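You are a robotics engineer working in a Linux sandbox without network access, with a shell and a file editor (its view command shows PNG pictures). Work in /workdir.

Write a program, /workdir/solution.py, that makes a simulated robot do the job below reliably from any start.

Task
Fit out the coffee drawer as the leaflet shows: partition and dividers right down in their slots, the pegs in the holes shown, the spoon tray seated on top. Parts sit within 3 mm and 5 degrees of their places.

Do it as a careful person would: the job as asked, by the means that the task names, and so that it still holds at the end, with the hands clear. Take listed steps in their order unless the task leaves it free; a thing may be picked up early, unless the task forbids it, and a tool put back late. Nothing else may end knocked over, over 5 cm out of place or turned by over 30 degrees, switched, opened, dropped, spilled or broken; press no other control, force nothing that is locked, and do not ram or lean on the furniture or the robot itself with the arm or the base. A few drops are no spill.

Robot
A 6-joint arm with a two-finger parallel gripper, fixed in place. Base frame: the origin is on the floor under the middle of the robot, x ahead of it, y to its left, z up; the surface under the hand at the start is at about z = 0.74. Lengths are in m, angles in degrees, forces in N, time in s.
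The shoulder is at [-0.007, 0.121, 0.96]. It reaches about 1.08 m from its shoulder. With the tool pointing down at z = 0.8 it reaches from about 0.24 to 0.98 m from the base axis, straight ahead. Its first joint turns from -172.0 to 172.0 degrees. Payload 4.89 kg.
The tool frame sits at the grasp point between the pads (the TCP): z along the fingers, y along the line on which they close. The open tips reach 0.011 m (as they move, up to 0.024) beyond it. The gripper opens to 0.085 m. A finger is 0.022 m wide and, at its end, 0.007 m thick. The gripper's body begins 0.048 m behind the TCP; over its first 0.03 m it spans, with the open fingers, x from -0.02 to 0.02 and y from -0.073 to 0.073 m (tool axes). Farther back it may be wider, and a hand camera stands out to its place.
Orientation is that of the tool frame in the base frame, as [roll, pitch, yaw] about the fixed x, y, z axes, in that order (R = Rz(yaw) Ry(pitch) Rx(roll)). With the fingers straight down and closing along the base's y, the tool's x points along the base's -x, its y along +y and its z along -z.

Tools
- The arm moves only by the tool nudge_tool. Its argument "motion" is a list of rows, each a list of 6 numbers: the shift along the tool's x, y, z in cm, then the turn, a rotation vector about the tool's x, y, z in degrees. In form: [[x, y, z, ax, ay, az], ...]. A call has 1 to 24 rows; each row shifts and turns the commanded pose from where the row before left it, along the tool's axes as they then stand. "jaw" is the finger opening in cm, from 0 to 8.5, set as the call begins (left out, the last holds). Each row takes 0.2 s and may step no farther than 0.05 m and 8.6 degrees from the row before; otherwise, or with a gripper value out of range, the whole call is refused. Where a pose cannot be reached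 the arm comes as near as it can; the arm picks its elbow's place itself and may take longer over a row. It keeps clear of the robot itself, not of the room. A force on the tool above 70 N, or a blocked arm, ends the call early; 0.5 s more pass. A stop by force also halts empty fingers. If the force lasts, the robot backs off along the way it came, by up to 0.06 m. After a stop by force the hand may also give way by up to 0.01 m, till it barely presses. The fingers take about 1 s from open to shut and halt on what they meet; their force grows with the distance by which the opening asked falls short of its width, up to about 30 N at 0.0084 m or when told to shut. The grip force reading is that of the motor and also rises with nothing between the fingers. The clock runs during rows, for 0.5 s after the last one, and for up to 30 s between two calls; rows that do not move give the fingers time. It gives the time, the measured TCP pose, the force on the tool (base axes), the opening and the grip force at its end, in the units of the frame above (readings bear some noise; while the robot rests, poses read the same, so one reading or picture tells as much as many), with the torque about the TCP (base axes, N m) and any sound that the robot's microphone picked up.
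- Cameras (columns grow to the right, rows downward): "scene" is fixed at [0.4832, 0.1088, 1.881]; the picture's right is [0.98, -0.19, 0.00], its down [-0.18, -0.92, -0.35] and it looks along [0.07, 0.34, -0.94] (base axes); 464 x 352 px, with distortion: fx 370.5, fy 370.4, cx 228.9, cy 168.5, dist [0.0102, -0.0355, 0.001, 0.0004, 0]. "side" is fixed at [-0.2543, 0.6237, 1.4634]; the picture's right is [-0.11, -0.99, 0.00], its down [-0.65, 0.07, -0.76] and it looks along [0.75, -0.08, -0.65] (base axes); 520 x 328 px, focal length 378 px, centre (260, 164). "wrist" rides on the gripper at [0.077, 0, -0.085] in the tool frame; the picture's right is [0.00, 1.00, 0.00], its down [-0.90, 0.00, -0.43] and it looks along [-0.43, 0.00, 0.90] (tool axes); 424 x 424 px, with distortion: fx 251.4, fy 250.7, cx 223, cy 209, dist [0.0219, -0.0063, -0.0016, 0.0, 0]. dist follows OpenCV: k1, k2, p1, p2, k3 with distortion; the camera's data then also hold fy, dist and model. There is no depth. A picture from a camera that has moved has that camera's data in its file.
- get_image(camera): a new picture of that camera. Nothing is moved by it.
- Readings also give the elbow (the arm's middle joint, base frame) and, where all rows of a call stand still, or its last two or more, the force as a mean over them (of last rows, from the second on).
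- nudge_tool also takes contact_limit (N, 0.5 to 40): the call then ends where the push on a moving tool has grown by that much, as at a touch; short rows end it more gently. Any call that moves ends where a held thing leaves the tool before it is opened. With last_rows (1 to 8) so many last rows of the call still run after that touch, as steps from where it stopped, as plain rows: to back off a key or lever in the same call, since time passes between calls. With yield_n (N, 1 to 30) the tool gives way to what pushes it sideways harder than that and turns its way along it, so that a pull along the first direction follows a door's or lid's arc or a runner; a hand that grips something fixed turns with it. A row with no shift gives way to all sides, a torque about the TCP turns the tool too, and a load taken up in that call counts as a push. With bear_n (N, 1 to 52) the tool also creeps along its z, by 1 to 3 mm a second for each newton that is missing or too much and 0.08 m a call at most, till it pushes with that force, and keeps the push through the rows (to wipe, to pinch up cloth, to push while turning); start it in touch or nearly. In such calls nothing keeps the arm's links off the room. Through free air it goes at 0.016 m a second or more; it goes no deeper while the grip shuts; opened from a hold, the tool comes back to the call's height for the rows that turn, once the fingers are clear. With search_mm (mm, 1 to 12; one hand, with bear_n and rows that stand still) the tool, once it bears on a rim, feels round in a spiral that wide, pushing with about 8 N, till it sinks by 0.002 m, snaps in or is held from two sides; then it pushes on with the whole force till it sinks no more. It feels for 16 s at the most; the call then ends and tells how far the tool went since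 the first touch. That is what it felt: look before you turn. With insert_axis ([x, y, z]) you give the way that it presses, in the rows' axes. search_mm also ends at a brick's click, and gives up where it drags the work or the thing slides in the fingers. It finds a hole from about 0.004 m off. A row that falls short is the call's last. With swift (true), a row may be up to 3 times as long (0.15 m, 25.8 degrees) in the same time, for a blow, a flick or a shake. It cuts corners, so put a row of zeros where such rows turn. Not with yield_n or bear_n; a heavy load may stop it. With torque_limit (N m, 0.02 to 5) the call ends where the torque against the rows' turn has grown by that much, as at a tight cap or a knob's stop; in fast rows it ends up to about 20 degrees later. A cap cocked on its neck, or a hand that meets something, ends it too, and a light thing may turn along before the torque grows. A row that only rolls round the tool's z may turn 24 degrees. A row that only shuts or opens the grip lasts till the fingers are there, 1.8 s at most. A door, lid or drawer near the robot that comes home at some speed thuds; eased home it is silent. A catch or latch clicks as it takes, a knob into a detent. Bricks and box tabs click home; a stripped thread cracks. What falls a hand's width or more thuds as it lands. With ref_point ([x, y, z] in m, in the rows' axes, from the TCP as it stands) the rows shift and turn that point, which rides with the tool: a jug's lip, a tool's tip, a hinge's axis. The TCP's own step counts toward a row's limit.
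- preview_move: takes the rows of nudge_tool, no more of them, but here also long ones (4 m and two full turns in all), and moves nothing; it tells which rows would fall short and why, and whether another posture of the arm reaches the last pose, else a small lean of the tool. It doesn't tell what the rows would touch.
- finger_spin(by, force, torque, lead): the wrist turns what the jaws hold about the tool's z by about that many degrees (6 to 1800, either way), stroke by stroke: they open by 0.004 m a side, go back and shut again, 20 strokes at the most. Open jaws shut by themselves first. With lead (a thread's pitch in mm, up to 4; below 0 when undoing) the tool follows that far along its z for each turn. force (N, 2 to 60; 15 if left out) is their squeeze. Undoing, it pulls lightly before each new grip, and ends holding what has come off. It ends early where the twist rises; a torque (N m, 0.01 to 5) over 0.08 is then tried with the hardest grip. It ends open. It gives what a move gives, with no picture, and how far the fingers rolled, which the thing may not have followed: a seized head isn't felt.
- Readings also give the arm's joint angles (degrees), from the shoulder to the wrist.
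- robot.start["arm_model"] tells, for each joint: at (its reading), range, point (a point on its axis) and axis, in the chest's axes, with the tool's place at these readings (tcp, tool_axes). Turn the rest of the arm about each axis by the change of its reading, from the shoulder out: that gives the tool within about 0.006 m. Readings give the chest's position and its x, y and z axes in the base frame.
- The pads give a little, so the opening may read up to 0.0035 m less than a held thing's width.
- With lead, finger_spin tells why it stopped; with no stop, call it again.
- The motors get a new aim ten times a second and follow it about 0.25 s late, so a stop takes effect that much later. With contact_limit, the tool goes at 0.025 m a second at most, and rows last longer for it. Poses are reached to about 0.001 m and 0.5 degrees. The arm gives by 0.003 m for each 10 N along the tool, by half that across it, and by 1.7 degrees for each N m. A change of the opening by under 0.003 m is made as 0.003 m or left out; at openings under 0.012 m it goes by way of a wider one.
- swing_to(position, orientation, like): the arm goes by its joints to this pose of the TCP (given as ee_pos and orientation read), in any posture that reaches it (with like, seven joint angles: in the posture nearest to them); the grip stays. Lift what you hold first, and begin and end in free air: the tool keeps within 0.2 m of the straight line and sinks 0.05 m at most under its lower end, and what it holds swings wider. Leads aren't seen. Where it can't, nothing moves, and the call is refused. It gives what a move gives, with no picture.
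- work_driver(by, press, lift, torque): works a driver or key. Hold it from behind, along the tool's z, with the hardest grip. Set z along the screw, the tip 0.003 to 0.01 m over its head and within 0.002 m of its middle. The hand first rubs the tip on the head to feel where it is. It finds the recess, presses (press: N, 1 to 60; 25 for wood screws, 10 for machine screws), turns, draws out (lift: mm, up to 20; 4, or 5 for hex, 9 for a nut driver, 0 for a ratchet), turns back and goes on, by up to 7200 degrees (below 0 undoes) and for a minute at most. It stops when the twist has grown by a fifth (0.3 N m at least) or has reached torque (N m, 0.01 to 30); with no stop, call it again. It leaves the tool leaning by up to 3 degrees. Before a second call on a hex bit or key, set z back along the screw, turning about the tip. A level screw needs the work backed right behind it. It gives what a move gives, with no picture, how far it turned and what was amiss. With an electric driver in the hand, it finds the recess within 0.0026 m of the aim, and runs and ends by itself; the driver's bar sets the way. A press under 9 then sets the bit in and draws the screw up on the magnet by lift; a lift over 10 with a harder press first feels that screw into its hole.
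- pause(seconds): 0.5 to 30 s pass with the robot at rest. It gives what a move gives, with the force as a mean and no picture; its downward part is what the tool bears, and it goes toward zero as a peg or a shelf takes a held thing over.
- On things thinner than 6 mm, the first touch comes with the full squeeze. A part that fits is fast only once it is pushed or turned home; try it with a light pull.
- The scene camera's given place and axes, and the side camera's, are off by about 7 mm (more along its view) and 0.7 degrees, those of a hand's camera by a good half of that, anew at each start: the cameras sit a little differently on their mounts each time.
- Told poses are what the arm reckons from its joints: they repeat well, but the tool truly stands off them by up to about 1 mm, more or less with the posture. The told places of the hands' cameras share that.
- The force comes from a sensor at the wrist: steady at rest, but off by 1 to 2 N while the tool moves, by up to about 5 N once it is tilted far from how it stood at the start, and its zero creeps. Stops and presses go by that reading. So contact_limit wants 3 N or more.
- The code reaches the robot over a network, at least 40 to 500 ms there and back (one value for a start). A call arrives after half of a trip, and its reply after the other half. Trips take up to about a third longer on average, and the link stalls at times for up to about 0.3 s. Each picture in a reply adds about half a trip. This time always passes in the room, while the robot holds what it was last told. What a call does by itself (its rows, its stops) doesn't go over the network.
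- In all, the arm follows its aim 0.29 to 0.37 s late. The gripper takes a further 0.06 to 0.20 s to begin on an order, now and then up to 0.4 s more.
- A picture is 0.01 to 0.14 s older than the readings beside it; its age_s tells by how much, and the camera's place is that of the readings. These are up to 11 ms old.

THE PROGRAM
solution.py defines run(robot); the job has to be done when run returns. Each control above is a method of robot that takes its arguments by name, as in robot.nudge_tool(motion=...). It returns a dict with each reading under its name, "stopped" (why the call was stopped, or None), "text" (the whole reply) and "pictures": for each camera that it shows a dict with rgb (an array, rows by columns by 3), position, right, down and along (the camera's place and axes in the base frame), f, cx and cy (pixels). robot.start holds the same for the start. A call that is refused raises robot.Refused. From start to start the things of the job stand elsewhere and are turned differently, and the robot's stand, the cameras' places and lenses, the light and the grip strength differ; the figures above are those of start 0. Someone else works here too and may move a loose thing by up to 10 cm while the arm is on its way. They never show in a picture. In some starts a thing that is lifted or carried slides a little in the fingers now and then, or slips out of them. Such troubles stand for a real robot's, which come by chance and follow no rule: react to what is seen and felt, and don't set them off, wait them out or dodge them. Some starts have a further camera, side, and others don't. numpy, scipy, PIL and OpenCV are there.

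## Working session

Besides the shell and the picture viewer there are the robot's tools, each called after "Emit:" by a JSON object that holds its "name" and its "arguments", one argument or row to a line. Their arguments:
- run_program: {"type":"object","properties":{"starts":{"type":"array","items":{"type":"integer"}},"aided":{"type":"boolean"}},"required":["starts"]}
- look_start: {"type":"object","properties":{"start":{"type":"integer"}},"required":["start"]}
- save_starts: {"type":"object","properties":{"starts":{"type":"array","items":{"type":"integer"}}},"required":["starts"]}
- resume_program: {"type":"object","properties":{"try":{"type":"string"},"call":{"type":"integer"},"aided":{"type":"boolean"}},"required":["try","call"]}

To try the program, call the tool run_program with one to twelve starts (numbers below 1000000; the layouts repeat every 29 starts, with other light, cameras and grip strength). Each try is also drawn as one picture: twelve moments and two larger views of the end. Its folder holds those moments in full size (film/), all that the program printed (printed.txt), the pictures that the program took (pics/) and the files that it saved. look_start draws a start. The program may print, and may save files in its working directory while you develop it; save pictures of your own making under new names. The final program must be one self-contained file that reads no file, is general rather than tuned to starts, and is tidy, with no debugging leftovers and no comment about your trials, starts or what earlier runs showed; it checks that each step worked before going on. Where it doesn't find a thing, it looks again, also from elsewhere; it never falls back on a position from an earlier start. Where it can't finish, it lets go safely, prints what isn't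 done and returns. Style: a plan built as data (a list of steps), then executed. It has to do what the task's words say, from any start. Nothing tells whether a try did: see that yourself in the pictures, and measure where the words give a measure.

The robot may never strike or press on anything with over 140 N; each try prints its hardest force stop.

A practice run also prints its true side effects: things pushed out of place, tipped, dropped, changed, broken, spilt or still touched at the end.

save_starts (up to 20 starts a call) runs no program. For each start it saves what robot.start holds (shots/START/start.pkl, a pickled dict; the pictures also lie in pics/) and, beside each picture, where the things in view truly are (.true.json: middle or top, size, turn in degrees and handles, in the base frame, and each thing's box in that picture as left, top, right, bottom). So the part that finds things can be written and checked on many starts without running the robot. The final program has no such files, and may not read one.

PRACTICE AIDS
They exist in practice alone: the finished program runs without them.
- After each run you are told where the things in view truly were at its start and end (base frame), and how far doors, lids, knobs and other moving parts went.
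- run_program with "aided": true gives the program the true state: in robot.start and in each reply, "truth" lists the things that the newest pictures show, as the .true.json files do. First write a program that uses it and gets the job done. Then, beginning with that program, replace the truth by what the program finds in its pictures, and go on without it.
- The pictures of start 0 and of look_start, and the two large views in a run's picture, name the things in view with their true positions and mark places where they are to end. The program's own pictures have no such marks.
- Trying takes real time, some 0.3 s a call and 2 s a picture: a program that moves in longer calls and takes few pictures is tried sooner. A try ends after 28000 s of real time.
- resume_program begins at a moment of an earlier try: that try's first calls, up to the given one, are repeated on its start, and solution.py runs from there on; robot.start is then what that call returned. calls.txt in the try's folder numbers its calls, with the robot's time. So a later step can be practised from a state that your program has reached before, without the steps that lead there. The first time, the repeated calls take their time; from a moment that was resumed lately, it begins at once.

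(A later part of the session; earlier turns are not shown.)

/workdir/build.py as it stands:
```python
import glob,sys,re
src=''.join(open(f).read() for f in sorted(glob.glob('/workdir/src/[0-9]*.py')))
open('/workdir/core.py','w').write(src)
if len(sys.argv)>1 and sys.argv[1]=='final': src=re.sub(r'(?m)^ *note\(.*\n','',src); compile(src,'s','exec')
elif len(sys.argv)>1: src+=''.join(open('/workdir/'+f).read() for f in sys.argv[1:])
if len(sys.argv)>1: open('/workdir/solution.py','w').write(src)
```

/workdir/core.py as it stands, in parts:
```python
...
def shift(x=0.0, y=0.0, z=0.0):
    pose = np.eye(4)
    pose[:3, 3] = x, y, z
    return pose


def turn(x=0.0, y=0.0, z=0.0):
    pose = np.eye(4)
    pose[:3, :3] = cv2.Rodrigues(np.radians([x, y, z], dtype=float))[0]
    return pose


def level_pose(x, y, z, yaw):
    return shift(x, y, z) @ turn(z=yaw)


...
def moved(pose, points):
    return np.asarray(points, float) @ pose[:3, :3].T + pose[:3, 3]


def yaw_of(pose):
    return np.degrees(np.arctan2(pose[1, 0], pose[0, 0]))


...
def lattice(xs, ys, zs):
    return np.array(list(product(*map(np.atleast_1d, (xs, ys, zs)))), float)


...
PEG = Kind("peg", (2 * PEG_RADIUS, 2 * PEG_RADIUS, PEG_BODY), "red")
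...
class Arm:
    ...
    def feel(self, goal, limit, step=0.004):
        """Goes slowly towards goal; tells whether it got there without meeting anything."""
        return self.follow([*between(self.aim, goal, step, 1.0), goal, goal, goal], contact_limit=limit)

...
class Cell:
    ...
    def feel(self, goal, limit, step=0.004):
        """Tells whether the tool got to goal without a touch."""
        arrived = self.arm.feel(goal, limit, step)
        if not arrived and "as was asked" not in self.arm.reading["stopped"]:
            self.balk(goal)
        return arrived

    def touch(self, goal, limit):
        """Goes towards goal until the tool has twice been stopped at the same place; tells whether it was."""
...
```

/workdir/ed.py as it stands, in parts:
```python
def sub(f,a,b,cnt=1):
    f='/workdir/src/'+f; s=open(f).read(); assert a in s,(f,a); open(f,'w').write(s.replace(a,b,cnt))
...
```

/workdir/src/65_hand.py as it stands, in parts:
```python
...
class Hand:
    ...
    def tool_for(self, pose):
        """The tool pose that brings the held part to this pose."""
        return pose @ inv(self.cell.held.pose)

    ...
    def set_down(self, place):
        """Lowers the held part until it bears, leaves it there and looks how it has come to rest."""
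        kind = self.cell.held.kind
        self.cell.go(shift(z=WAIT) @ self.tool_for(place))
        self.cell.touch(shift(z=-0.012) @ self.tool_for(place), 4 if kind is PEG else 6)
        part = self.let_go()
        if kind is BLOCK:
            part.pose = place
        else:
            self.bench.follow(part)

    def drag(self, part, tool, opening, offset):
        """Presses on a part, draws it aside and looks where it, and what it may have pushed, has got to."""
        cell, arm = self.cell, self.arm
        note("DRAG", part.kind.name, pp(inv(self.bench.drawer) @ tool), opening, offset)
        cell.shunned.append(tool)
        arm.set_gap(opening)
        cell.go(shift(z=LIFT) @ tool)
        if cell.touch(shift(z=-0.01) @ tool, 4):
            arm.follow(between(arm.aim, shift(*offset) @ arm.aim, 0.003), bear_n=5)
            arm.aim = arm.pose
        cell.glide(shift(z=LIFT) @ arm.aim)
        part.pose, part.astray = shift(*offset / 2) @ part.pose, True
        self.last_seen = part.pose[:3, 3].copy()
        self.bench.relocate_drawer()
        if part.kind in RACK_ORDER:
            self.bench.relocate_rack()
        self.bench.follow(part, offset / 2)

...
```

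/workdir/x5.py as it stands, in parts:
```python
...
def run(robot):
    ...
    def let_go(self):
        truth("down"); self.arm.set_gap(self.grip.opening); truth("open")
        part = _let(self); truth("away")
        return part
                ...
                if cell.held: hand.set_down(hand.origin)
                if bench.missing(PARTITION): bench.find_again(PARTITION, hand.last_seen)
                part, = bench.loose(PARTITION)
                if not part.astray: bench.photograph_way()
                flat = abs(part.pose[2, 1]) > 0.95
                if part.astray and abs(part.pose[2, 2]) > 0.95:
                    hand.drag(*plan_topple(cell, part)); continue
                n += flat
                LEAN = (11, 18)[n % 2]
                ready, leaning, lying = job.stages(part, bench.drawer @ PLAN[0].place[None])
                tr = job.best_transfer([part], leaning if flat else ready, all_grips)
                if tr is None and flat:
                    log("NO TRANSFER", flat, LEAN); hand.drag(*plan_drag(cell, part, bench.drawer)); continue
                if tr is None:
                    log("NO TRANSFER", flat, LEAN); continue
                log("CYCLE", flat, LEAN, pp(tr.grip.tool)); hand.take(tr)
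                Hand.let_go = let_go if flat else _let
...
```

```bash
cd /workdir && cat src/60_survey.py; cat src/45_stray.py
```

```text
# ------------------------------------------------------------------------ keeping track of things

# Viewpoints in the drawer's frame: x, y, heading, tilt, distance.
HOLE_VIEWS = ((0, 0, 180, 0, 0.21), (0, 0, 135, 25, 0.22), (0, 0, 90, 0, 0.30), (0, 0, 90, 22, 0.23),
              (0, 0, 45, 25, 0.22), (0, 0, 0, 0, 0.21), (0, 0, 0, -15, 0.28))
RACK_VIEWS = ((-0.47, -0.03, 90, 0, 0.40), (-0.47, 0.0, 150, 10, 0.38))
LOOSE_VIEWS = ((0.25, -0.12, 90, 0, 0.37), (0.27, -0.08, 20, 15, 0.36), (0.27, 0.10, 20, 15, 0.36),
               (0.29, 0.10, 90, 5, 0.37), (0.22, 0.18, 100, 25, 0.35))
WAY_VIEWS = ((-0.25, -0.06, 165, 15, 0.40), (-0.20, -0.06, 90, -8, 0.42), (-0.30, -0.08, 90, 25, 0.42))
SEARCH_SPOTS = ((0.3, -0.15), (0.3, 0.15), (0, 0), (0, -0.27), (-0.25, 0), (-0.3, -0.27), (-0.5, 0))
RACK_AREA, LOOSE_AREA = ((-0.62, -0.36), (-0.25, 0.22)), ((0.11, 0.50), (-0.34, 0.36))
WAY_AREA, SEARCH_AREA = ((-0.66, 0.08), (-0.38, 0.25)), ((-0.17, 0.17), (-0.17, 0.17))
LEAST_MERIT, SURE_MERIT = 0.3, 0.45


class Bench:
    """Finds the drawer, the things round it and the parts, and finds parts again that have moved."""

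    def __init__(self, cell):
        self.cell, self.fitted = cell, {}
        self.drawer = self.rack = self.rack_home = None
        self.earlier_views, self.earlier_plates, self.doubted = [], [], []
        self.wary = True

    def loose(self, *kinds):
        return [part for part in self.cell.parts if part.kind in kinds and part not in self.fitted.values()]

    def racked(self):
        return [plate for plate in self.loose(*RACK_ORDER) if not plate.astray]

    def others(self, part):
        return [other for other in self.cell.parts if other is not part]

    def screens(self, *ignored):
        """What may stand between the camera and a part."""
        parts = [part for part in self.cell.parts if part.kind.colour != "red" and part not in ignored]
        boxes = placed(WALL_BOXES, self.drawer) + self.cell.fixtures["leaflet"]
        return boxes + [box for part in parts for box in part.boxes]

    def sweep(self, spots, z=TABLE_Z):
        views = [self.cell.look_at(moved(self.drawer, (x, y, z)), yaw_of(self.drawer) + heading, tilt, distance)
                 for x, y, heading, tilt, distance in spots]
        return self.usable(views)

    def usable(self, views):
        """The views that could be taken, without what the hand holds."""
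        views, held = [view for view in views if view], self.cell.held
        if not views:
            raise Trouble("there is no room to look")
        for view in views if held else ():
            view.free[view.cover(moved(view.tool @ held.pose, held.outline), 4)] = 0
        return views

    def survey(self):
        """Until the leaflet is found, all the room behind the drawer counts as taken."""
        cell = self.cell
        self.drawer = self.sight_drawer()
        cell.fixtures["leaflet"] = [Box.spanning((-0.40, 0.17), (0.13, 0.5), (TABLE_Z, 1.1)).at(self.drawer)]
        self.measure_drawer()
        self.locate_leaflet()
        self.locate_rack(self.sweep(RACK_VIEWS))
        self.rack_home = self.rack
        self.locate_loose(self.sweep(LOOSE_VIEWS))
        del cell.fixtures["unseen"]

    def sight_drawer(self):
        """A first idea of the drawer's frame, from the fixed camera or else from the hand's."""
        cell, base = self.cell, self.cell.kinematics.base
        scene = View(cell.robot.start["pictures"]["scene"])
        drawer = find_drawer(scene, base, 20)
        aim = cell.bearing(scene.on_plane(scene.centre[None], TABLE_Z)[0])
        for offset in (-40, 40):
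            if drawer is None:
                cell.go(cell.hub(aim + offset))
                drawer = find_drawer(View(cell.robot.get_image(camera="scene")["pictures"]["scene"]), base, 16)
        for offset in (0, 15, -15, 30, -30, 45):
            if drawer is None:
                cell.go(shift(z=0.08) @ cell.hub(aim + offset) @ shift(x=-0.12) @ turn(y=-10))
                drawer = find_drawer(cell.look(), base, 16)
        if drawer is None:
            raise GiveUp("the drawer is not to be seen")
        return drawer

    def measure_drawer(self):
        """Finds the drawer's frame exactly, and with it how the hand camera sits."""
        for _ in range(3):
            views = self.sweep(HOLE_VIEWS, BOARD_Z)
            frames = [find_drawer(view, self.cell.kinematics.base, 22) for view in views]
            frames = [frame for frame in frames if frame is not None]
            if not frames:
                continue
            self.drawer = min(frames, key=lambda frame: sum(apart(frame, other)[0] for other in frames))
            mount, drawer, misfit = calibrate(views, self.drawer)
            note("cal", len(frames), pp(mount), pp(drawer), misfit)
            if len(frames) > 1 and len(views) > 4 and misfit < 0.6:
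                self.cell.correction = mount
                return self.set_drawer(level_pose(*drawer[:2, 3], 0, yaw_of(drawer)))
        raise GiveUp("the drawer's holes are not to be seen")

    def locate_leaflet(self):
        for heading in (90, 70, 110):
            leaflet = find_leaflet(self.sweep([(-0.1, 0.25, heading, 48, 0.45)], 0.95), self.drawer)
            if leaflet is not None:
                self.cell.fixtures["leaflet"] = placed(LEAFLET_BOXES, leaflet)
                return

    def locate_rack(self, views):
        """Finds the rack and the plates that are left in it."""
        cell = self.cell
        cell.tint = views[0].tint
        slots = [slot for slot in range(len(RACK_ORDER)) if PLAN[slot].label not in self.fitted]
        yaws = np.arange(0, 360, 2)
        if self.rack is not None:
            yaws = yaw_of(inv(self.drawer) @ self.rack) + np.arange(-60, 61, 2)
        rack, score = search(views, rack_patches(slots), self.drawer, *RACK_AREA, yaws)
        note("rack", pp(inv(self.drawer) @ rack), score)
        if score < 0.4:
            raise Trouble("the rack is not to be seen")
        cell.parts = [part for part in cell.parts if part not in self.racked()]
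        self.set_rack(rack)
        plates = [find_racked(views, rack, slot) for slot in slots]
        cell.parts += [plate for plate in plates if plate and self.is_new(plate.kind, plate.pose)]

    def relocate_rack(self):
        self.locate_rack(self.look_round(self.rack[:3, 3]))

    def set_rack(self, rack):
        for plate in self.racked():
            plate.pose = rack @ inv(self.rack) @ plate.pose
        self.rack = rack
        self.cell.fixtures.update(rack=[RACK_BASE.at(rack)], rails=placed(RACK_RAILS, rack))

    def rack_moved(self):
        return np.dot(apart(self.rack, self.rack_home), (1, 0.0015)) > 0.025

    def track_drawer(self, views):
        """Follows the drawer if it has moved."""
        boxes = self.screens() + [box for part in self.fitted.values() for box in part.boxes]
        fit = fit_pose(views, self.drawer, HOLE_OUTLINES, (0.003, 0.003, 0, 0, 0, 1), (4, 2, 2), boxes)
        note("track", pp(inv(self.drawer) @ fit.pose), fit.support, fit.count)
        if fit.support < 0.6 or np.dot(apart(self.drawer, fit.pose), (1, 0.002)) > 0.0018:
            self.relocate_drawer()

    def relocate_drawer(self):
        views = self.sweep(HOLE_VIEWS[::2], BOARD_Z)
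        starts = [self.drawer] + [find_drawer(view, self.cell.kinematics.base, 16) for view in views]
        fit = max((fit_pose(views, start, HOLE_OUTLINES, (0.003, 0.003, 0, 0, 0, 1), (6, 3, 2, 2),
                            placed(WALL_BOXES, start)) for start in starts if start is not None),
                  key=lambda fit: fit.merit)
        note("RELOCATE", pp(inv(self.drawer) @ fit.pose), fit.support, fit.count)
        if fit.support > 0.5 and fit.count > 150:
            self.set_drawer(fit.pose)

    def set_drawer(self, drawer):
        for part in self.fitted.values():
            part.pose = drawer @ inv(self.drawer) @ part.pose
        self.drawer, self.cell.fixtures["drawer"] = drawer, placed(DRAWER_BOXES, drawer)

    def still_there(self, view, part):
        """Where a view shows a part that was known before; None if it has gone."""
        fit = refine([view], part, self.others(part), self.screens(part))
        note("seen", part.kind.name, pp(inv(part.pose) @ fit.pose), fit.support, fit.count)
        return fit.pose if fit.support > 0.55 and fit.count >= 40 else None

    def doubt(self, part):
        """Forgets a part that was not seen from above; the second time at one place, looks from all round."""
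        again = any(norm(part.pose[:3, 3] - point) < 0.01 for point in self.doubted)
        self.doubted.append(part.pose[:3, 3].copy())
        if again:
            self.follow(part)
        else:
            self.cell.parts.remove(part)

    def missing(self, kind):
        return max(sum(step.kind is kind for step in PLAN) - sum(part.kind is kind for part in self.cell.parts), 0)

    def is_new(self, kind, pose):
        return all(apart(part.pose, pose)[0] > 0.015 for part in self.cell.parts if part.kind is kind)

    def locate_loose(self, views):
        """Finds the block, the tray and the pegs as they are laid out."""
        parts, where = self.cell.parts, (views, self.drawer, LOOSE_AREA)
        parts += filter(None, [find_block(*where, self.screens())])
        parts += filter(None, [find_tray(*where, parts, self.screens())])
        parts += find_pegs(*where, parts, self.screens(), self.missing(PEG))
        note("\n".join(f"loose {part.kind.name} {pp(inv(self.drawer) @ part.pose)}" for part in self.loose(BLOCK, TRAY, PEG)))

    # --- finding parts again

    def photograph_way(self):
        """Takes pictures of where a plate will be carried, from which to tell where it lies if it falls."""
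        x, y, _ = moved(inv(self.drawer), self.rack[:3, 3])
        self.cell.arm.set_gap(OPEN)
        over_rack = (x + 0.04, 0.7 * y, 90, -8, 0.42), (x + 0.02, 0.7 * y, 20, 15, 0.40)
        self.earlier_views = self.sweep(WAY_VIEWS + over_rack)
        self.earlier_plates = self.loose(*RACK_ORDER)

    def look_round(self, point):
        bearing = self.cell.bearing(point)
        self.cell.arm.set_gap(OPEN)
        views = [self.cell.look_at(np.r_[point[:2], max(point[2], BOARD_Z)], bearing + heading, tilt, 0.33)
                 for heading, tilt in ((-80, 14), (0, -12), (0, 25), (80, 14))]
        return self.usable(views)

    def hunt_in(self, views, kind):
        """A hunt by colour, in which the leaflet and the room round the table do not count."""
        boxes, leaflet = self.cell.boxes("rails"), self.cell.fixtures["leaflet"][0]
        table = (PLATE_GROUND if kind in RACK_ORDER else LOOSE_GROUND).at(self.drawer)
        for view in views:
            ahead = view.eye + view.rays(view.pixels)
            view.free[np.isfinite(leaflet.entry(view.eye, ahead)) | np.isinf(table.entry(view.eye, ahead))] = 0
        return Hunt(kind, [Clues(view, boxes).by_colour(kind, self.cell.parts) for view in views], boxes)

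    def follow(self, part, leeway=0 * UP):
        """Looks from all round at a part whose pose is only roughly known; forgets it if it is not there."""
        parts, kind = self.cell.parts, part.kind
        views = self.look_round(part.pose[:3, 3])
        parts.remove(part)
        starts = np.array([shift(*way) @ part.pose for way in np.linspace(-leeway, leeway, 20)])
        pose, merit = self.hunt_in(views, kind).run(starts)
        if kind not in RACK_ORDER:
            fit = refine(views, Part(kind, pose), parts, self.screens(), (0.003, 0.003, 0.003, 5, 5, 5), (4, 3, 2, 2))
            pose, merit = fit.pose, merit * (fit.support > 0.4)
        merit *= self.is_new(kind, pose)
        note("FOUND" if merit > LEAST_MERIT else "NOT FOUND", kind.name, pp(inv(self.drawer) @ pose), merit, pp(pose))
        if merit > LEAST_MERIT:
            parts.append(settled(kind, pose))
            parts[-1].astray |= self.over_drawer(pose[:3, 3])
        return merit > LEAST_MERIT

    def confirm(self, kind, pose, merit, sure):
        """Tells whether a close look bears out a pose from a wide hunt.  Unsure ones wait for a second search."""
        note("HUNT", kind.name, pp(inv(self.drawer) @ pose), merit, sure)
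        if merit < 0.6 * LEAST_MERIT or (self.wary and not sure):
            return False
        self.cell.parts.append(Part(kind, pose))
        return self.follow(self.cell.parts[-1])

    def over_drawer(self, point):
        return FLOOR_BOX.at(self.drawer).distance(np.r_[point[:2], FLOOR_Z]) < 0.005

    def find_again(self, kind, near):
        """Looks for a missing part of a kind round a point first, then all over the table."""
        missing = self.missing(kind)
        spots = [near, *moved(self.drawer, np.insert(SEARCH_SPOTS, 2, TABLE_Z, 1))]
        searches = [partial(self.search_round, spot, [kind] if kind in RACK_ORDER else [TRAY, PEG]) for spot in spots]
        if kind in RACK_ORDER:
            off_way = moved(inv(self.drawer), near)[0] > 0 and not self.over_drawer(near)
            searches.insert(int(off_way), self.find_plates)
        for look in searches:
            look()
            if self.missing(kind) < missing:
                self.wary = True
                return
        self.wary = False
        raise Trouble(f"a {kind.name} is not to be found")

    def find_plates(self):
        """Looks for the missing plates in the rack, then wherever the pictures have changed."""
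        self.relocate_rack()
        kinds = [kind for kind in dict.fromkeys(RACK_ORDER) if self.missing(kind)]
        if not kinds:
            return
        gone = [plate for plate in self.earlier_plates
                if all(apart(plate.pose, other.pose)[0] > 0.004 for other in self.loose(plate.kind))]
        pairs = [(self.cell.look_from([earlier.tool]), earlier) for earlier in self.earlier_views]
        for kind in kinds if pairs else ():
            boxes = self.cell.boxes("rails")
            hunt = Hunt(kind, [Clues(view, boxes).by_change(earlier, gone) for view, earlier in pairs if view], boxes)
            pose, merit = hunt.run(hunt.seeds(self.drawer, WAY_AREA))
            self.confirm(kind, pose, merit, merit > SURE_MERIT)

    def search_round(self, spot, kinds):
        """Looks by their colour for missing parts of these kinds round a spot."""
        views, where = self.look_round(np.r_[spot[:2], BOARD_Z]), (shift(*spot[:2]), SEARCH_AREA)
        self.check_loose(views)
        if PEG in kinds and not self.loose(BLOCK):
            self.cell.parts += filter(None, [find_block(views, *where, self.screens())])
        for kind in kinds:
            while self.missing(kind):
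                hunt = self.hunt_in(views, kind)
                pose, merit = hunt.run(hunt.seeds(*where))
                if not self.confirm(kind, pose, merit, kind not in RACK_ORDER or hunt.area_merit(pose) > 0.35):
                    break

    def check_loose(self, views):
        """Forgets the things on the table that these views show to have gone."""
        for part in self.loose(BLOCK, TRAY, PEG):
            fit = refine(views, part, self.others(part), self.screens(part))
            if fit.count > 60 and fit.support > 0.5:
                part.pose = fit.pose
            elif sum(view.sees(part.pose[None, :3, 3], self.screens(part))[0] for view in views) > 1:
                self.cell.parts.remove(part)


# ------------------------------------------------------------------- finding what has fallen

DIRECTIONS, FAR, HOVER = 12, 2.0, 0.012

# The rounds of a hunt: how many poses are kept, the blur of the edges, and the range of step sizes.
HUNT = ((80, 3, (0.012, 0.004)), (40, 1.5, (0.006, 0.002)), (12, 0.5, (0.003, 0.0006)))


def edge_maps(image):
    """For each direction of an edge, how clearly one shows at each pixel, from 0 to 1."""
    dx, dy = (cv2.Sobel(image, -1, *order, scale=1 / 8) for order in ((1, 0), (0, 1)))
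    maps = []
    for angle in np.arange(DIRECTIONS) * np.pi / DIRECTIONS:
        cos, sin = float(np.cos(angle)), float(np.sin(angle))
        stroke = cv2.line(np.zeros((7, 7), np.float32), *np.rint(3 + 3 * np.outer((1, -1), (cos, sin))).astype(int), 1)
        across, along = (norm(cv2.filter2D(slope, -1, stroke / stroke.sum()), axis=2)
                         for slope in (cos * dy - sin * dx, cos * dx + sin * dy))
        strength = np.maximum(across - 1.5 * along - 0.008, 0)
        maps.append(strength / (cv2.dilate(strength, np.ones((3, 3), np.uint8)) + 0.03))
    return np.array(maps)


def log_image(rgb):
    return np.log(np.maximum(cv2.GaussianBlur(rgb, (0, 0), 0.7), 0) + 15)


class Clues:
    """What one view tells of where a fallen part may lie: its area, its edges and what stands in front."""

    def __init__(self, view, boxes):
        self.view, self.area, self.edges = view, None, None
        ahead = view.eye + view.rays(view.pixels[::2, ::2])
        depth = np.min([box.entry(view.eye, ahead) for box in boxes], axis=0, initial=FAR)
        self.depth = cv2.resize(depth, view.free.shape[::-1], interpolation=cv2.INTER_NEAREST) * view.free
        self.depth[[0, -1]] = self.depth[:, [0, -1]] = 0

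    def use_edges(self, layers):
        self.edges = {blur: np.array([cv2.GaussianBlur(layer, (0, 0), blur) * np.sqrt(1 + blur) for layer in layers])
                      for _, blur, _ in HUNT}

    def by_colour(self, kind, known):
        """Goes by the part's colour, where no known thing accounts for it."""
        if kind.colour == "red":
            self.area = red_marks(self.view, known)["red"]
        else:
            marks, on_known = self.view.marks, cv2.erode(self.depth, np.ones((7, 7), np.uint8)) < FAR
            self.area = np.min([marks["tinted"], -marks["red"], np.where(on_known, 0.3, 1)], axis=0)
        if kind is PEG:
            too_wide = cv2.morphologyEx(np.uint8(self.area > 0), cv2.MORPH_OPEN, np.ones((27, 27), np.uint8))
            self.area[too_wide > 0] = 0
        if kind in RACK_ORDER:
            self.use_edges(edge_maps(log_image(self.view.rgb)))
        return self

    def by_change(self, earlier, gone):
        """Goes by what differs from an earlier view of the same place, which showed the parts that have gone."""
        view = self.view
        spots = earlier.project(view.eye + view.rays(view.pixels) * 0.42).astype(np.float32)
        before = cv2.remap(earlier.rgb, spots, None, cv2.INTER_CUBIC, borderMode=cv2.BORDER_REPLICATE)
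        change = log_image(view.rgb) - log_image(before)
        change -= np.median(change, (0, 1))
        amount, tinted = norm(cv2.GaussianBlur(change, (0, 0), 1), axis=2), view.marks["tinted"]
        self.area = np.minimum(soft(amount, 0.12, 0.08), tinted + 1)
        for part in gone:
            vacated = view.cover(moved(part.pose, part.outline), 3)
            self.area[vacated] = np.minimum(tinted[vacated], 0.3)
        self.use_edges(np.minimum(edge_maps(log_image(view.rgb)), 1.5 * edge_maps(change)))
        return self

    def locate(self, points):
        """Rows and columns of points, and whether they are in sight."""
        pixels = np.clip(np.rint(self.view.project(points)), 0, np.subtract(self.area.shape[::-1], 1)).astype(int)
        rows, columns = pixels[..., 1], pixels[..., 0]
        return rows, columns, (points - self.view.eye) @ self.view.pose[:3, 2] < self.depth[rows, columns] + 0.002

    def area_votes(self, points):
        rows, columns, seen = self.locate(points)
        return self.area[rows, columns] * seen, seen

    def edge_votes(self, kind, lines, poses, blur):
        """How clearly these lines on a box show at each of its poses."""
        points = all_moved(poses, lines.reshape(-1, 3)).reshape(len(poses), *lines.shape)
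        rows, columns, seen = self.locate(points)
        run = np.diff(self.view.project(points[:, :, (0, -1)]), axis=2)
        direction = np.rint(np.arctan2(run[..., 1], run[..., 0]) / np.pi * DIRECTIONS).astype(int) % DIRECTIONS
        eyes = np.einsum("ni,nij->nj", self.view.eye - poses[:, :3, 3], poses[:, :3, :3])
        faces = np.trunc(lines.mean(1) / kind.half * 1.001)
        seen &= (eyes[:, None] * faces > kind.half).any(2)[..., None]
        return (self.edges[blur][direction, rows, columns] - 0.25) * seen, seen


def all_moved(poses, points):
    return points @ poses[:, :3, :3].transpose(0, 2, 1) + poses[:, None, :3, 3]


def mean_vote(votes):
    """The mean of what the views say of each pose; where few of them see it, it counts for less."""
    total, count = (sum(vote[k].reshape(len(vote[k]), -1).sum(1) for vote in votes) for k in (0, 1))
    return total / (count + 0.5 * votes[0][1][0].size)


def body_points(kind):
    if kind is PEG:
        heights = np.linspace(-0.0275, 0.0275, 6)
        return np.vstack([moved(turn(z=30 * k), ring(0.0095, z, 6)) for k, z in enumerate(heights)])
    xs, ys, zs = (np.linspace(-half, half, count) for half, count in zip(kind.half - 0.002, (8, 3, 3)))
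    return lattice(xs, ys, zs[::2]) if kind is TRAY else lattice(xs, 0, zs)


def solid_points(kind):
    """The body's points, and more of them near its ends so that it cannot be taken to pierce a wall."""
    body = body_points(kind)
    ends = body[abs(body[:, 0]) > kind.half[0] - 0.003]
    return body if kind is PEG else np.vstack([body, ends * (0.94, 1, 1), ends * (0.88, 1, 1)])


def pale_points(kind):
    """Points on a peg's pin or under a tray's feet."""
    if kind is PEG:
        return np.vstack([ring(0.002, -PEG_BODY / 2 - depth, 4) for depth in (0.005, 0.008)])
    return lattice((-0.088, -0.076, -0.064, 0.064, 0.076, 0.088), (-0.021, 0, 0.021), -kind.half[2] - 0.005)


def rim_lines(kind):
    """Points along a plate's edges: two lines to each long one, one to each short one."""
    (x, y, z), shares = kind.half, np.linspace(0.08, 0.92, 4)
    return np.array([lattice(side * x * shares, face * y, edge * z) for side, face, edge in product((-1, 1), repeat=3)]
                    + [lattice(end * x, face * y, z * (2 * shares - 1)) for end, face in product((-1, 1), repeat=2)])


def notch_lines(kind):
    _, y, z = kind.half
    return np.array([lattice(notch + side, face * y, kind.notched_side * z * np.linspace(0.2, 0.9, 4))
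                     for notch, side, face in product(kind.notches, (-0.0032, 0.0032), (-1, 1))])


def climb(merit, poses, spreads, rng, tries=30):
    """Improves each pose by random changes of shrinking size; gives the poses, best first, and their merits."""
    for spread in spreads:
        changes = rng.normal(size=(len(poses), tries, 6)) * (rng.random((len(poses), tries, 6)) < 0.5) * spread
        changes[:, 0] = 0
        steps = np.tile(np.eye(4), (len(poses) * tries, 1, 1))
        steps[:, :3, :3] = Rotation.from_rotvec(changes.reshape(-1, 6)[:, 3:]).as_matrix()
        steps[:, :3, 3] = changes.reshape(-1, 6)[:, :3]
        trials = poses.repeat(tries, 0) @ steps
        merits = merit(trials).reshape(len(poses), tries)
        poses = trials[np.arange(len(poses)) * tries + merits.argmax(1)]
    order = np.argsort(-merits.max(1))
    return poses[order], merits.max(1)[order]


class Hunt:
    """A search in all six freedoms for a part that may lie anyhow."""

    def __init__(self, kind, clues, boxes):
        self.kind, self.clues, self.boxes = kind, clues, boxes
        self.body, self.solid = body_points(kind), solid_points(kind)
        self.rng = np.random.default_rng(0)

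    def sunk(self, points):
        """How deep points lie in the table or in known things; below 0 in free air."""
        depth, flat = TABLE_Z - points[..., 2], points.reshape(-1, 3)
        low, high = flat.min(0) - HOVER, flat.max(0) + HOVER
        for box in self.boxes:
            if (box.corners.max(0) > low).all() and (box.corners.min(0) < high).all():
                depth = np.maximum(depth, (box.half - abs(moved(inv(box.pose), points))).min(-1))
        return depth

    def shown(self, poses, eye):
        """How large the part looks from a point, next to its largest face."""
        rays = np.einsum("ni,nij->nj", eye - poses[:, :3, 3], poses[:, :3, :3])
        faces = abs(rays) / norm(rays, axis=1, keepdims=True) * self.kind.half.min() / self.kind.half
        return norm(faces[:, :2], axis=1) + 0.8 * faces[:, 2] if self.kind is PEG else faces.sum(1)

    def area_merit(self, pose):
        return mean_vote([clue.area_votes(moved(pose, self.body)[None]) for clue in self.clues])[0]

    def edge_merit(self, lines, poses, blur=0.5):
        return mean_vote([clue.edge_votes(self.kind, lines, poses, blur) for clue in self.clues])

    def merit(self, poses, blur=0.5):
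        """About 1 where the views show all of the part, and it neither pierces things nor floats."""
        votes = [clue.area_votes(all_moved(poses, self.body)) for clue in self.clues]
        depths = self.sunk(all_moved(poses, self.solid))
        if self.kind in RACK_ORDER:
            merit = mean_vote(votes) / 2 + self.edge_merit(rim_lines(self.kind), poses, blur)
            merit += 10 * np.minimum(depths.max(1) + HOVER, 0)
        else:
            merit = np.mean([np.minimum(vote, 1.5 * vote).mean(1) * self.shown(poses, clue.view.eye)
                             for clue, (vote, _) in zip(self.clues, votes)], axis=0)
        return merit - 80 * np.maximum(depths, 0).mean(1)

    def seeds(self, frame, area, count=8000):
        """Random poses, mostly nearly level, about the points that the views vote for."""
        spots = moved(frame, lattice(*(np.arange(*span, 0.006) for span in (*area, (TABLE_Z + 0.003, 0.89)))))
        votes = mean_vote([clue.area_votes(spots[:, None]) for clue in self.clues])
        likely = np.argsort(-votes)[:6000]
        likely = likely[self.sunk(spots[likely]) <= 0]
        weights = np.exp(8 * votes[likely])
        angles = self.rng.uniform(-180, 180, (count, 3))
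        angles[:, 1] *= self.rng.choice((0.05, 0.15, 0.5), count)
        poses = np.tile(np.eye(4), (count, 1, 1))
        poses[:, :3, :3] = Rotation.from_euler("xyz", angles, degrees=True).as_matrix()
        poses[:, :3, 3] = spots[self.rng.choice(likely, count, p=weights / weights.sum())]
        return poses @ turn(y=90) if self.kind is PEG else poses

    def run(self, poses):
        """Narrows these poses down to the best, turned the right way round: that pose and its merit."""
        spread = np.r_[np.ones(3), 1 / np.sqrt(np.sum(self.kind.half ** 2) - self.kind.half ** 2)]
        for count, blur, sizes in HUNT:
            merit = partial(self.merit, blur=blur)
            poses = poses[np.argsort(-merit(poses))[:count]]
            poses, merits = climb(merit, poses, np.outer(np.geomspace(*sizes, 10), spread), self.rng)
        return max((poses[0], poses[0] @ turn(x=180)), key=self.signs), merits[0]

    def signs(self, pose):
        """How well the notches, the pin or the feet show where they would be."""
        if self.kind in RACK_ORDER:
            notches = self.edge_merit(notch_lines(self.kind), pose[None])[0] if self.kind.notches else 0
            return notches + 0.02 * pose[2, 2]
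        points, votes = moved(pose, pale_points(self.kind)), []
        for clue in self.clues:
            rows, columns, seen = clue.locate(points)
            seen &= self.kind.box.at(pose).entry(clue.view.eye, points) > 1
            votes.append(((clue.view.marks["pale"][rows, columns] * seen)[None], seen[None]))
        return mean_vote(votes)[0]


def settled(kind, pose):
    """The part at this pose, made exactly level if it rests as such parts are laid out or, a plate, on its face."""
    flat = [shift(z=z + kind.half[1]) @ turn(x=90) for z in (TABLE_Z, FLOOR_Z)]
    outline = Part(kind, pose).outline
    for stance in {PEG: (PEG_LYING, PEG_ON_PIN, PEG_IN_BLOCK), TRAY: (TRAY_ON_FEET,)}.get(kind, flat):
        spin = max(kind.turns, key=lambda spin: (pose @ spin @ inv(stance))[2, 2])
        level = level_pose(*pose[:2, 3], 0, yaw_of(pose @ spin @ inv(stance))) @ stance
        if norm(moved(level, outline) - moved(pose @ spin, outline), axis=1).max() < 0.0065:
            return Part(kind, level, astray=kind in RACK_ORDER)
    return Part(kind, pose, astray=True)
```

```bash
cd /workdir && cp -r src src_v9 && cat > p.py <<'EOF'
from ed import *
sub('src/65_hand.py', '''        self.cell.touch(shift(z=-0.012) @ self.tool_for(place), 4 if kind is PEG else 6)
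        part = self.let_go()
''', '''        self.cell.touch(shift(z=-0.012) @ self.tool_for(place), 4 if kind is PEG else 6)
        if kind is not PEG and abs(place[2, 0]) > 0.9:
            self.lean_on_panel()
        part = self.let_go()
''')
sub('src/65_hand.py', '''    def drag(self, part, tool, opening, offset):
''', '''    def lean_on_panel(self):
        """Tips the held part, which stands on its end, about its foot until it meets the drawer's front."""
        ends = moved(self.part_pose, lattice((-1, 1), 0, 0) * self.cell.held.kind.half)
        hinge = level_pose(*ends[ends[:, 2].argmin()], yaw_of(self.bench.drawer))
        self.cell.feel(hinge @ turn(x=-4) @ inv(hinge) @ self.arm.aim, 3, 0.001)

    def drag(self, part, tool, opening, offset):
''')
EOF
cat ed.py; python3 p.py; sed -i 's/LEAN = (11, 18)\[n % 2\]/LEAN = (11, 8)[n % 2]/' x5.py; python3 build.py devhead.py x5.py && python3 lint.py; ls runs | tail -5; cat runs/042_*/log.txt | grep -E "CYCLE|TRUTH|STAGE" | head -40
```

```text
def sub(f,a,b,cnt=1):
    f='/workdir/src/'+f; s=open(f).read(); assert a in s,(f,a); open(f,'w').write(s.replace(a,b,cnt))
def cut(f,a,b,new):
    f='/workdir/src/'+f; s=open(f).read(); i=s.index(a); j=s.index(b,i) if b else len(s); open(f,'w').write(s[:i]+new+s[j:])
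unknown attrs ['SIGNS']
unused ['_b', '_run', '_time'] []
040_start70
041_start61
041_start70
042_start61
042_start70
CYCLE False 11 [-0.0, 0.0, 35.5] [0.0, 180.0, 0.0]
CYCLE True 18 [-28.1, -15.7, 0.0] [20.53, 116.4, 116.4]
TRUTH hover [71.0, -142.0, 894.0] 90 [0.79, 0.999]
TRUTH down [70.0, -143.0, 844.0] 90 [0.74, 0.948]
TRUTH open [71.0, -141.0, 843.0] 90 [0.74, 0.945]
TRUTH away [71.0, -141.0, 843.0] 90 [0.74, 0.945]
CYCLE False 18 [60.7, 0.0, 36.8] [-0.0, -140.0, -0.0]
CYCLE True 11 [8.2, -16.2, 0.0] [29.58, -110.4, -110.4]
TRUTH hover [39.0, -142.0, 896.0] 90 [0.789, 1.003]
TRUTH down [40.0, -142.0, 847.0] 90 [0.74, 0.954]
TRUTH open [41.0, -140.0, 846.0] 90 [0.74, 0.952]
TRUTH away [41.0, -140.0, 846.0] 90 [0.74, 0.952]
CYCLE False 11 [38.2, 0.0, 36.8] [-0.0, -140.0, -0.0]
CYCLE True 18 [28.1, -15.7, 0.0] [20.53, -116.4, -116.4]
TRUTH hover [40.0, -144.0, 894.0] 90 [0.79, 0.998]
TRUTH down [40.0, -144.0, 844.0] 90 [0.74, 0.948]
TRUTH open [40.0, -142.0, 842.0] 90 [0.74, 0.944]
TRUTH away [40.0, -142.0, 842.0] 90 [0.74, 0.944]
CYCLE False 18 [60.7, 0.0, 36.8] [-0.0, -140.0, -0.0]
CYCLE True 11 [8.2, -16.2, 0.0] [29.58, -110.4, -110.4]
TRUTH hover [40.0, -143.0, 897.0] 90 [0.79, 1.004]
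TRUTH down [40.0, -143.0, 847.0] 90 [0.74, 0.954]
TRUTH open [40.0, -140.0, 846.0] 90 [0.74, 0.952]
TRUTH away [40.0, -140.0, 846.0] 90 [0.74, 0.952]
CYCLE False 11 [38.2, 0.0, 36.8] [-0.0, -140.0, -0.0]
CYCLE True 18 [28.1, -15.7, 0.0] [20.53, -116.4, -116.4]
TRUTH hover [40.0, -144.0, 895.0] 90 [0.79, 0.999]
TRUTH down [39.0, -144.0, 844.0] 90 [0.74, 0.948]
TRUTH open [39.0, -142.0, 842.0] 90 [0.74, 0.943]
TRUTH away [39.0, -142.0, 842.0] 90 [0.74, 0.943]
CYCLE False 18 [60.7, 0.0, 36.8] [-0.0, -140.0, -0.0]
CYCLE True 11 [8.2, -16.2, 0.0] [29.58, -110.4, -110.4]
TRUTH hover [40.0, -142.0, 897.0] 90 [0.79, 1.004]
TRUTH down [40.0, -142.0, 847.0] 90 [0.74, 0.954]
TRUTH open [39.0, -140.0, 846.0] 90 [0.74, 0.953]
TRUTH away [39.0, -140.0, 846.0] 90 [0.74, 0.953]
CYCLE False 11 [38.2, 0.0, 36.8] [-0.0, -140.0, -0.0]
CYCLE True 18 [28.1, 15.7, -0.0] [-20.53, -116.4, 116.4]
TRUTH hover [40.0, -143.0, 895.0] 90 [0.79, 0.999]
TRUTH down [40.0, -143.0, 844.0] 90 [0.74, 0.948]Traceback (most recent call last):
  File "/workdir/p.py", line 2, in <module>
    sub('src/65_hand.py', '''        self.cell.touch(shift(z=-0.012) @ self.tool_for(place), 4 if kind is PEG else 6)
    ~~~^^^^^^^^^^^^^^^^^^^^^^^^^^^^^^^^^^^^^^^^^^^^^^^^^^^^^^^^^^^^^^^^^^^^^^^^^^^^^^^^^^^^^^^^^^^^^^^^^^^^^^^^^^^^^^
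            part = self.let_go()
            ^^^^^^^^^^^^^^^^^^^^
    ...<3 lines>...
            part = self.let_go()
            ^^^^^^^^^^^^^^^^^^^^
    ''')
    ^^^^
  File "/workdir/ed.py", line 2, in sub
    f='/workdir/src/'+f; s=open(f).read(); assert a in s,(f,a); open(f,'w').write(s.replace(a,b,cnt))
                           ~~~~^^^
FileNotFoundError: [Errno 2] No such file or directory: '/workdir/src/src/65_hand.py'
```

```bash
cd /workdir && sed -i "s#'src/65#'65#" p.py && python3 p.py && python3 build.py devhead.py x5.py && python3 lint.py && grep -n "LEAN" solution.py
```

```text
unknown attrs ['SIGNS']
unused ['_b', '_run', '_time'] []
1282:LIFT, WAIT, LEAST_GAP, LEAN = 0.03, 0.05, 0.002, 11
1495:    foot = -0.139 - (PANEL_Z - TABLE_Z) * np.tan(np.radians(LEAN))
1497:    return [shift(x, foot, TABLE_Z) @ turn(x=-LEAN) @ upright @ turn(z=spin) @ turn(y=end)
2321:    global LEAN
2346:                LEAN = (11, 8)[n % 2]
2350:                    log("NO TRANSFER", flat, LEAN); hand.drag(*plan_drag(cell, part, bench.drawer)); continue
2352:                    log("NO TRANSFER", flat, LEAN); continue
2353:                log("CYCLE", flat, LEAN, pp(tr.grip.tool)); hand.take(tr)
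```

Emit:
{"name": "run_program", "arguments": {
  "starts": [70,66],
  "aided": true
}}

```text
start 70: the program ran to its end; ended at 687 s after 256 calls; force stops 0; side effects: none; picture: runs/043_start70/film.png
truly, at the start (base frame, m): coffee drawer middle [0.466, -0.568, 0.793], turned -132.0 degrees; drawer partition middle [0.557, -0.287, 0.781], turned -40.0 degrees; long divider middle [0.58, -0.26, 0.771], turned -40.0 degrees; long divider middle [0.604, -0.232, 0.771], turned -40.0 degrees; cross divider middle [0.627, -0.205, 0.771], turned -40.0 degrees; cross divider middle [0.65, -0.178, 0.771], turned -40.0 degrees; cross divider middle [0.673, -0.15, 0.771], turned -40.0 degrees; saucer peg middle [0.311, -0.737, 0.751], turned 85.0 degrees; saucer peg middle [0.247, -0.729, 0.783], turned -146.0 degrees; saucer peg middle [0.277, -0.774, 0.783], turned -146.0 degrees; saucer peg middle [0.467, -0.944, 0.774], turned 174.0 degrees; spoon tray middle [0.26, -1.001, 0.754], turned 31.0 degrees; slotted divider holder middle [0.615, -0.219, 0.75], turned -130.0 degrees
truly, at the end (base frame, m): coffee drawer middle [0.466, -0.568, 0.793], turned -132.0 degrees; drawer partition middle [0.348, -0.395, 0.801], turned -55.0 degrees; long divider middle [0.58, -0.26, 0.771], turned -40.0 degrees; long divider middle [0.604, -0.232, 0.771], turned -40.0 degrees; cross divider middle [0.627, -0.205, 0.771], turned -40.0 degrees; cross divider middle [0.65, -0.178, 0.771], turned -40.0 degrees; cross divider middle [0.673, -0.15, 0.771], turned -40.0 degrees; saucer peg middle [0.311, -0.737, 0.751], turned 85.0 degrees; saucer peg middle [0.247, -0.729, 0.783], turned -146.0 degrees; saucer peg middle [0.277, -0.774,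 0.783], turned -146.0 degrees; saucer peg middle [0.467, -0.944, 0.774], turned 174.0 degrees; spoon tray middle [0.26, -1.001, 0.754], turned 31.0 degrees; drilled peg block middle [0.262, -0.752, 0.75], turned -146.0 degrees

start 66: the program ran to its end; ended at 1576 s after 688 calls; force stops 0; side effects: none; picture: runs/043_start66/film.png
truly, at the start (base frame, m): coffee drawer middle [0.516, 0.427, 0.793], turned -41.0 degrees; drawer partition middle [0.329, 0.618, 0.781], turned 26.0 degrees; long divider middle [0.313, 0.65, 0.771], turned 26.0 degrees; long divider middle [0.297, 0.683, 0.771], turned 26.0 degrees; cross divider middle [0.281, 0.715, 0.771], turned 26.0 degrees; cross divider middle [0.265, 0.747, 0.771], turned 26.0 degrees; cross divider middle [0.249, 0.78, 0.771], turned 26.0 degrees; saucer peg middle [0.702, 0.172, 0.774], turned -113.0 degrees; saucer peg middle [0.765, 0.29, 0.783], turned -43.0 degrees; saucer peg middle [0.845, 0.228, 0.774], turned 57.0 degrees; saucer peg middle [0.893, 0.403, 0.774], turned 69.0 degrees; spoon tray middle [0.81, 0.06, 0.754], turned 180.0 degrees
truly, at the end (base frame, m): coffee drawer middle [0.516, 0.428, 0.793], turned -40.0 degrees; drawer partition middle [0.567, 0.236, 0.847], turned -131.0 degrees; long divider middle [0.313, 0.65, 0.771], turned 26.0 degrees; long divider middle [0.297, 0.683, 0.771], turned 26.0 degrees; cross divider middle [0.281, 0.715, 0.771], turned 26.0 degrees; cross divider middle [0.265, 0.747, 0.771], turned 26.0 degrees; cross divider middle [0.249, 0.78, 0.771], turned 26.0 degrees; saucer peg middle [0.702, 0.172, 0.774], turned -113.0 degrees; saucer peg middle [0.765, 0.29, 0.783], turned -43.0 degrees; saucer peg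 middle [0.845, 0.228, 0.774], turned 57.0 degrees; saucer peg middle [0.893, 0.403, 0.774], turned 69.0 degrees; spoon tray middle [0.81, 0.06, 0.754], turned 180.0 degrees; drilled peg block middle [0.783, 0.31, 0.75], turned -43.0 degrees
```

```bash
cd /workdir && for s in 70 66; do echo == $s; grep -E "CYCLE True|TRUTH (down|open)|TROUBLE|NO TRANS|Traceback|Error" runs/043_start$s/log.txt | cut -c1-110; done
```

```text
== 70
CYCLE True 8 [8.2, -16.2, 0.0] [29.58, -110.4, -110.4]
TRUTH down [-250.0, -140.0, 847.0] 90 [0.74, 0.954]
TRUTH open [-250.0, -139.0, 847.0] 90 [0.74, 0.953]
CYCLE True 11 [8.2, -16.2, 0.0] [29.58, -110.4, -110.4]
TROUBLE stopped in row 16: the held thing left the tool; the commanded pose is now the measured one
NO TRANSFER False 11
NO TRANSFER False 11
NO TRANSFER False 11
NO TRANSFER False 11
NO TRANSFER False 11
NO TRANSFER False 11
NO TRANSFER False 11
NO TRANSFER False 11
NO TRANSFER False 11
NO TRANSFER False 11
NO TRANSFER False 11
NO TRANSFER False 11
NO TRANSFER False 11
NO TRANSFER False 11
NO TRANSFER False 11
NO TRANSFER False 11
== 66
CYCLE True 8 [8.2, -16.2, 0.0] [29.58, -110.4, -110.4]
TRUTH down [70.0, -141.0, 847.0] 90 [0.74, 0.955]
TRUTH open [70.0, -141.0, 847.0] 90 [0.74, 0.954]
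CYCLE True 11 [8.2, 16.2, -0.0] [-29.58, -110.4, 110.4]
TRUTH down [70.0, -141.0, 846.0] 90 [0.74, 0.952]
TRUTH open [70.0, -141.0, 846.0] 90 [0.74, 0.952]
CYCLE True 8 [8.2, -16.2, 0.0] [29.58, -110.4, -110.4]
TRUTH down [70.0, -142.0, 847.0] 90 [0.74, 0.955]
TRUTH open [70.0, -141.0, 847.0] 90 [0.74, 0.954]
TROUBLE stopped in row 4: the held thing left the tool; the commanded pose is now the measured one
CYCLE True 11 [8.2, -16.2, 0.0] [29.58, -110.4, -110.4]
TRUTH down [70.0, -141.0, 846.0] 90 [0.74, 0.952]
TRUTH open [70.0, -141.0, 846.0] 90 [0.74, 0.951]
CYCLE True 8 [8.2, -16.2, 0.0] [29.58, -110.4, -110.4]
TRUTH down [70.0, -140.0, 847.0] 90 [0.74, 0.954]
TRUTH open [70.0, -140.0, 847.0] 90 [0.74, 0.954]
CYCLE True 11 [8.2, -16.2, 0.0] [29.58, -110.4, -110.4]
TRUTH down [70.0, -141.0, 846.0] 90 [0.74, 0.952]
TRUTH open [70.0, -141.0, 846.0] 90 [0.74, 0.952]
CYCLE True 8 [8.2, -16.2, 0.0] [29.58, -110.4, -110.4]
TRUTH down [71.0, -141.0, 847.0] 90 [0.74, 0.954]
TRUTH open [71.0, -141.0, 847.0] 90 [0.74, 0.954]
```

```bash
cd /workdir && cat dev.py devhead.py | head -120; grep -n -E "TROUBLE|LOST|FOUND|HUNT|NO TRANS" runs/043_start70/log.txt | head -12 | cut -c1-200; ls runs/043_start70; tail -3 runs/043_start70/calls.txt
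```

```text
_run = run
def run(robot):
    try:
        _run(Rec(robot))
    except Exception:
        log(_tb.format_exc()); print(_tb.format_exc())


# ---------------- development only
import pickle as _pickle, time as _time, builtins as _b, traceback as _tb
_log = open('log.txt', 'a')
def log(*a):
    _log.write(' '.join(str(np.round(x, 4).tolist()) if isinstance(x, (np.ndarray, float, np.floating)) else str(x) for x in a) + '\n'); _log.flush()
def pp(T):
    return f"{(T[:3,3]*1000).round(1).tolist()} {turn_of(T).round(2).tolist()}"
class Rec:
    def __init__(s, r):
        s._r = r; s.start = r.start; s.Refused = r.Refused; s.n = 0; s.truth = r.start.get('truth'); s.gap = r.start['finger_gap']
        _pickle.dump(dict(r.start), open('start.pkl', 'wb'))
    def __getattr__(s, name):
        f = getattr(s._r, name)
        def call(**kw):
            r = f(**kw); s.n += 1
            if name == 'get_image':
                s.truth = r.get('truth')
                p = dict(list(r['pictures'].values())[0]); p['rgb'] = cv2.imencode('.png', p['rgb'])[1]; p['truth'] = s.truth; p['gap'] = s.gap
                _pickle.dump(p, open(f'v{s.n:03d}.pkl', 'wb'))
                log(f'#{s.n} image', kw['camera'])
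            else:
                s.gap = r.get('finger_gap', s.gap)
                k = {a: b for a, b in kw.items() if a != 'motion'}
                log(f"#{s.n} {name[:5]} rows={len(kw.get('motion', []))} {k or ''} t={r.get('clock')} p={r.get('ee_pos')} o={r.get('orientation')} F={r.get('wrist_force')} M={r.get('moment')} gap={r.get('finger_gap')} g={r.get('grip_force')} J={r.get('joint angles')}",
                    ('STOP ' + str(r['stopped'])) if r.get('stopped') else '', {a: b for a, b in r.items() if a not in ('clock','ee_pos','orientation','wrist_force','moment','finger_gap','grip_force','joint angles','stopped','text','pictures','truth','elbow','chest position','chest axes')} or '')
            return r
        return call
note = log
83:FOUND partition [0.1, -279.8, 775.4] [-0.86, -0.26, 60.26] 0.9657 [216.7, -468.3, 775.4] [-0.6, 0.69, -71.49]
127:FOUND partition [30.5, -297.9, 744.8] [-78.29, -45.54, 47.75] 0.9871 [182.8, -478.8, 744.8] [-74.74, 53.69, -56.53]
164:FOUND partition [-251.6, -139.8, 847.6] [-9.32, -89.4, 8.92] 0.8517 [488.6, -373.7, 847.6] [-99.41, -32.62, -91.17]
191:FOUND partition [-1.2, -281.7, 775.0] [-0.72, -0.2, 60.05] 0.9735 [216.0, -466.0, 775.0] [-0.49, 0.59, -71.71]
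235:FOUND partition [35.1, -303.0, 744.4] [-79.63, -44.81, 46.77] 0.9994 [176.0, -478.9, 744.4] [-74.8, 55.37, -56.92]
247:TROUBLE stopped in row 16: the held thing left the tool; the commanded pose is now the measured one
249:LOST partition [-176.1, -183.9, 926.5] [-28.39, -81.59, 18.72]
276:HUNT partition [-142.8, -230.5, 801.9] [94.51, 38.64, 83.97] 0.8007 True
286:FOUND partition [-143.2, -230.0, 802.8] [-52.6, -74.45, 35.59] 0.9847 [349.2, -394.6, 802.8] [-94.71, 18.62, -67.02]
289:NO TRANSFER False 11
292:NO TRANSFER False 11
295:NO TRANSFER False 11
calls.txt
film
film.png
log.txt
pics
printed.txt
solution.py
start.pkl
v002.pkl
v004.pkl
v006.pkl
v008.pkl
v010.pkl
v012.pkl
v014.pkl
v016.pkl
v018.pkl
v020.pkl
v023.pkl
v025.pkl
v027.pkl
v029.pkl
v031.pkl
v034.pkl
v036.pkl
v038.pkl
v040.pkl
v042.pkl
v044.pkl
v047.pkl
v058.pkl
v060.pkl
v062.pkl
v064.pkl
v073.pkl
v075.pkl
v077.pkl
v079.pkl
v082.pkl
v084.pkl
v086.pkl
v088.pkl
v092.pkl
v094.pkl
v096.pkl
v098.pkl
v100.pkl
v109.pkl
v114.pkl
v116.pkl
v119.pkl
v122.pkl
v124.pkl
v126.pkl
v128.pkl
v130.pkl
v146.pkl
v148.pkl
v150.pkl
v152.pkl
v161.pkl
v163.pkl
v165.pkl
v167.pkl
v170.pkl
v172.pkl
v174.pkl
v176.pkl
v180.pkl
v182.pkl
v184.pkl
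v186.pkl
v188.pkl
v199.pkl
v201.pkl
v203.pkl
v205.pkl
v207.pkl
v209.pkl
v211.pkl
v213.pkl
v215.pkl
v218.pkl
v220.pkl
v222.pkl
v224.pkl
v226.pkl
v228.pkl
v230.pkl
v232.pkl
v234.pkl
v236.pkl
v238.pkl
v240.pkl
v242.pkl
v244.pkl
v246.pkl
v248.pkl
v250.pkl
v252.pkl
v254.pkl
v256.pkl
254 680.1 s get_image
255 686.0 s nudge_tool
256 686.3 s get_image
```

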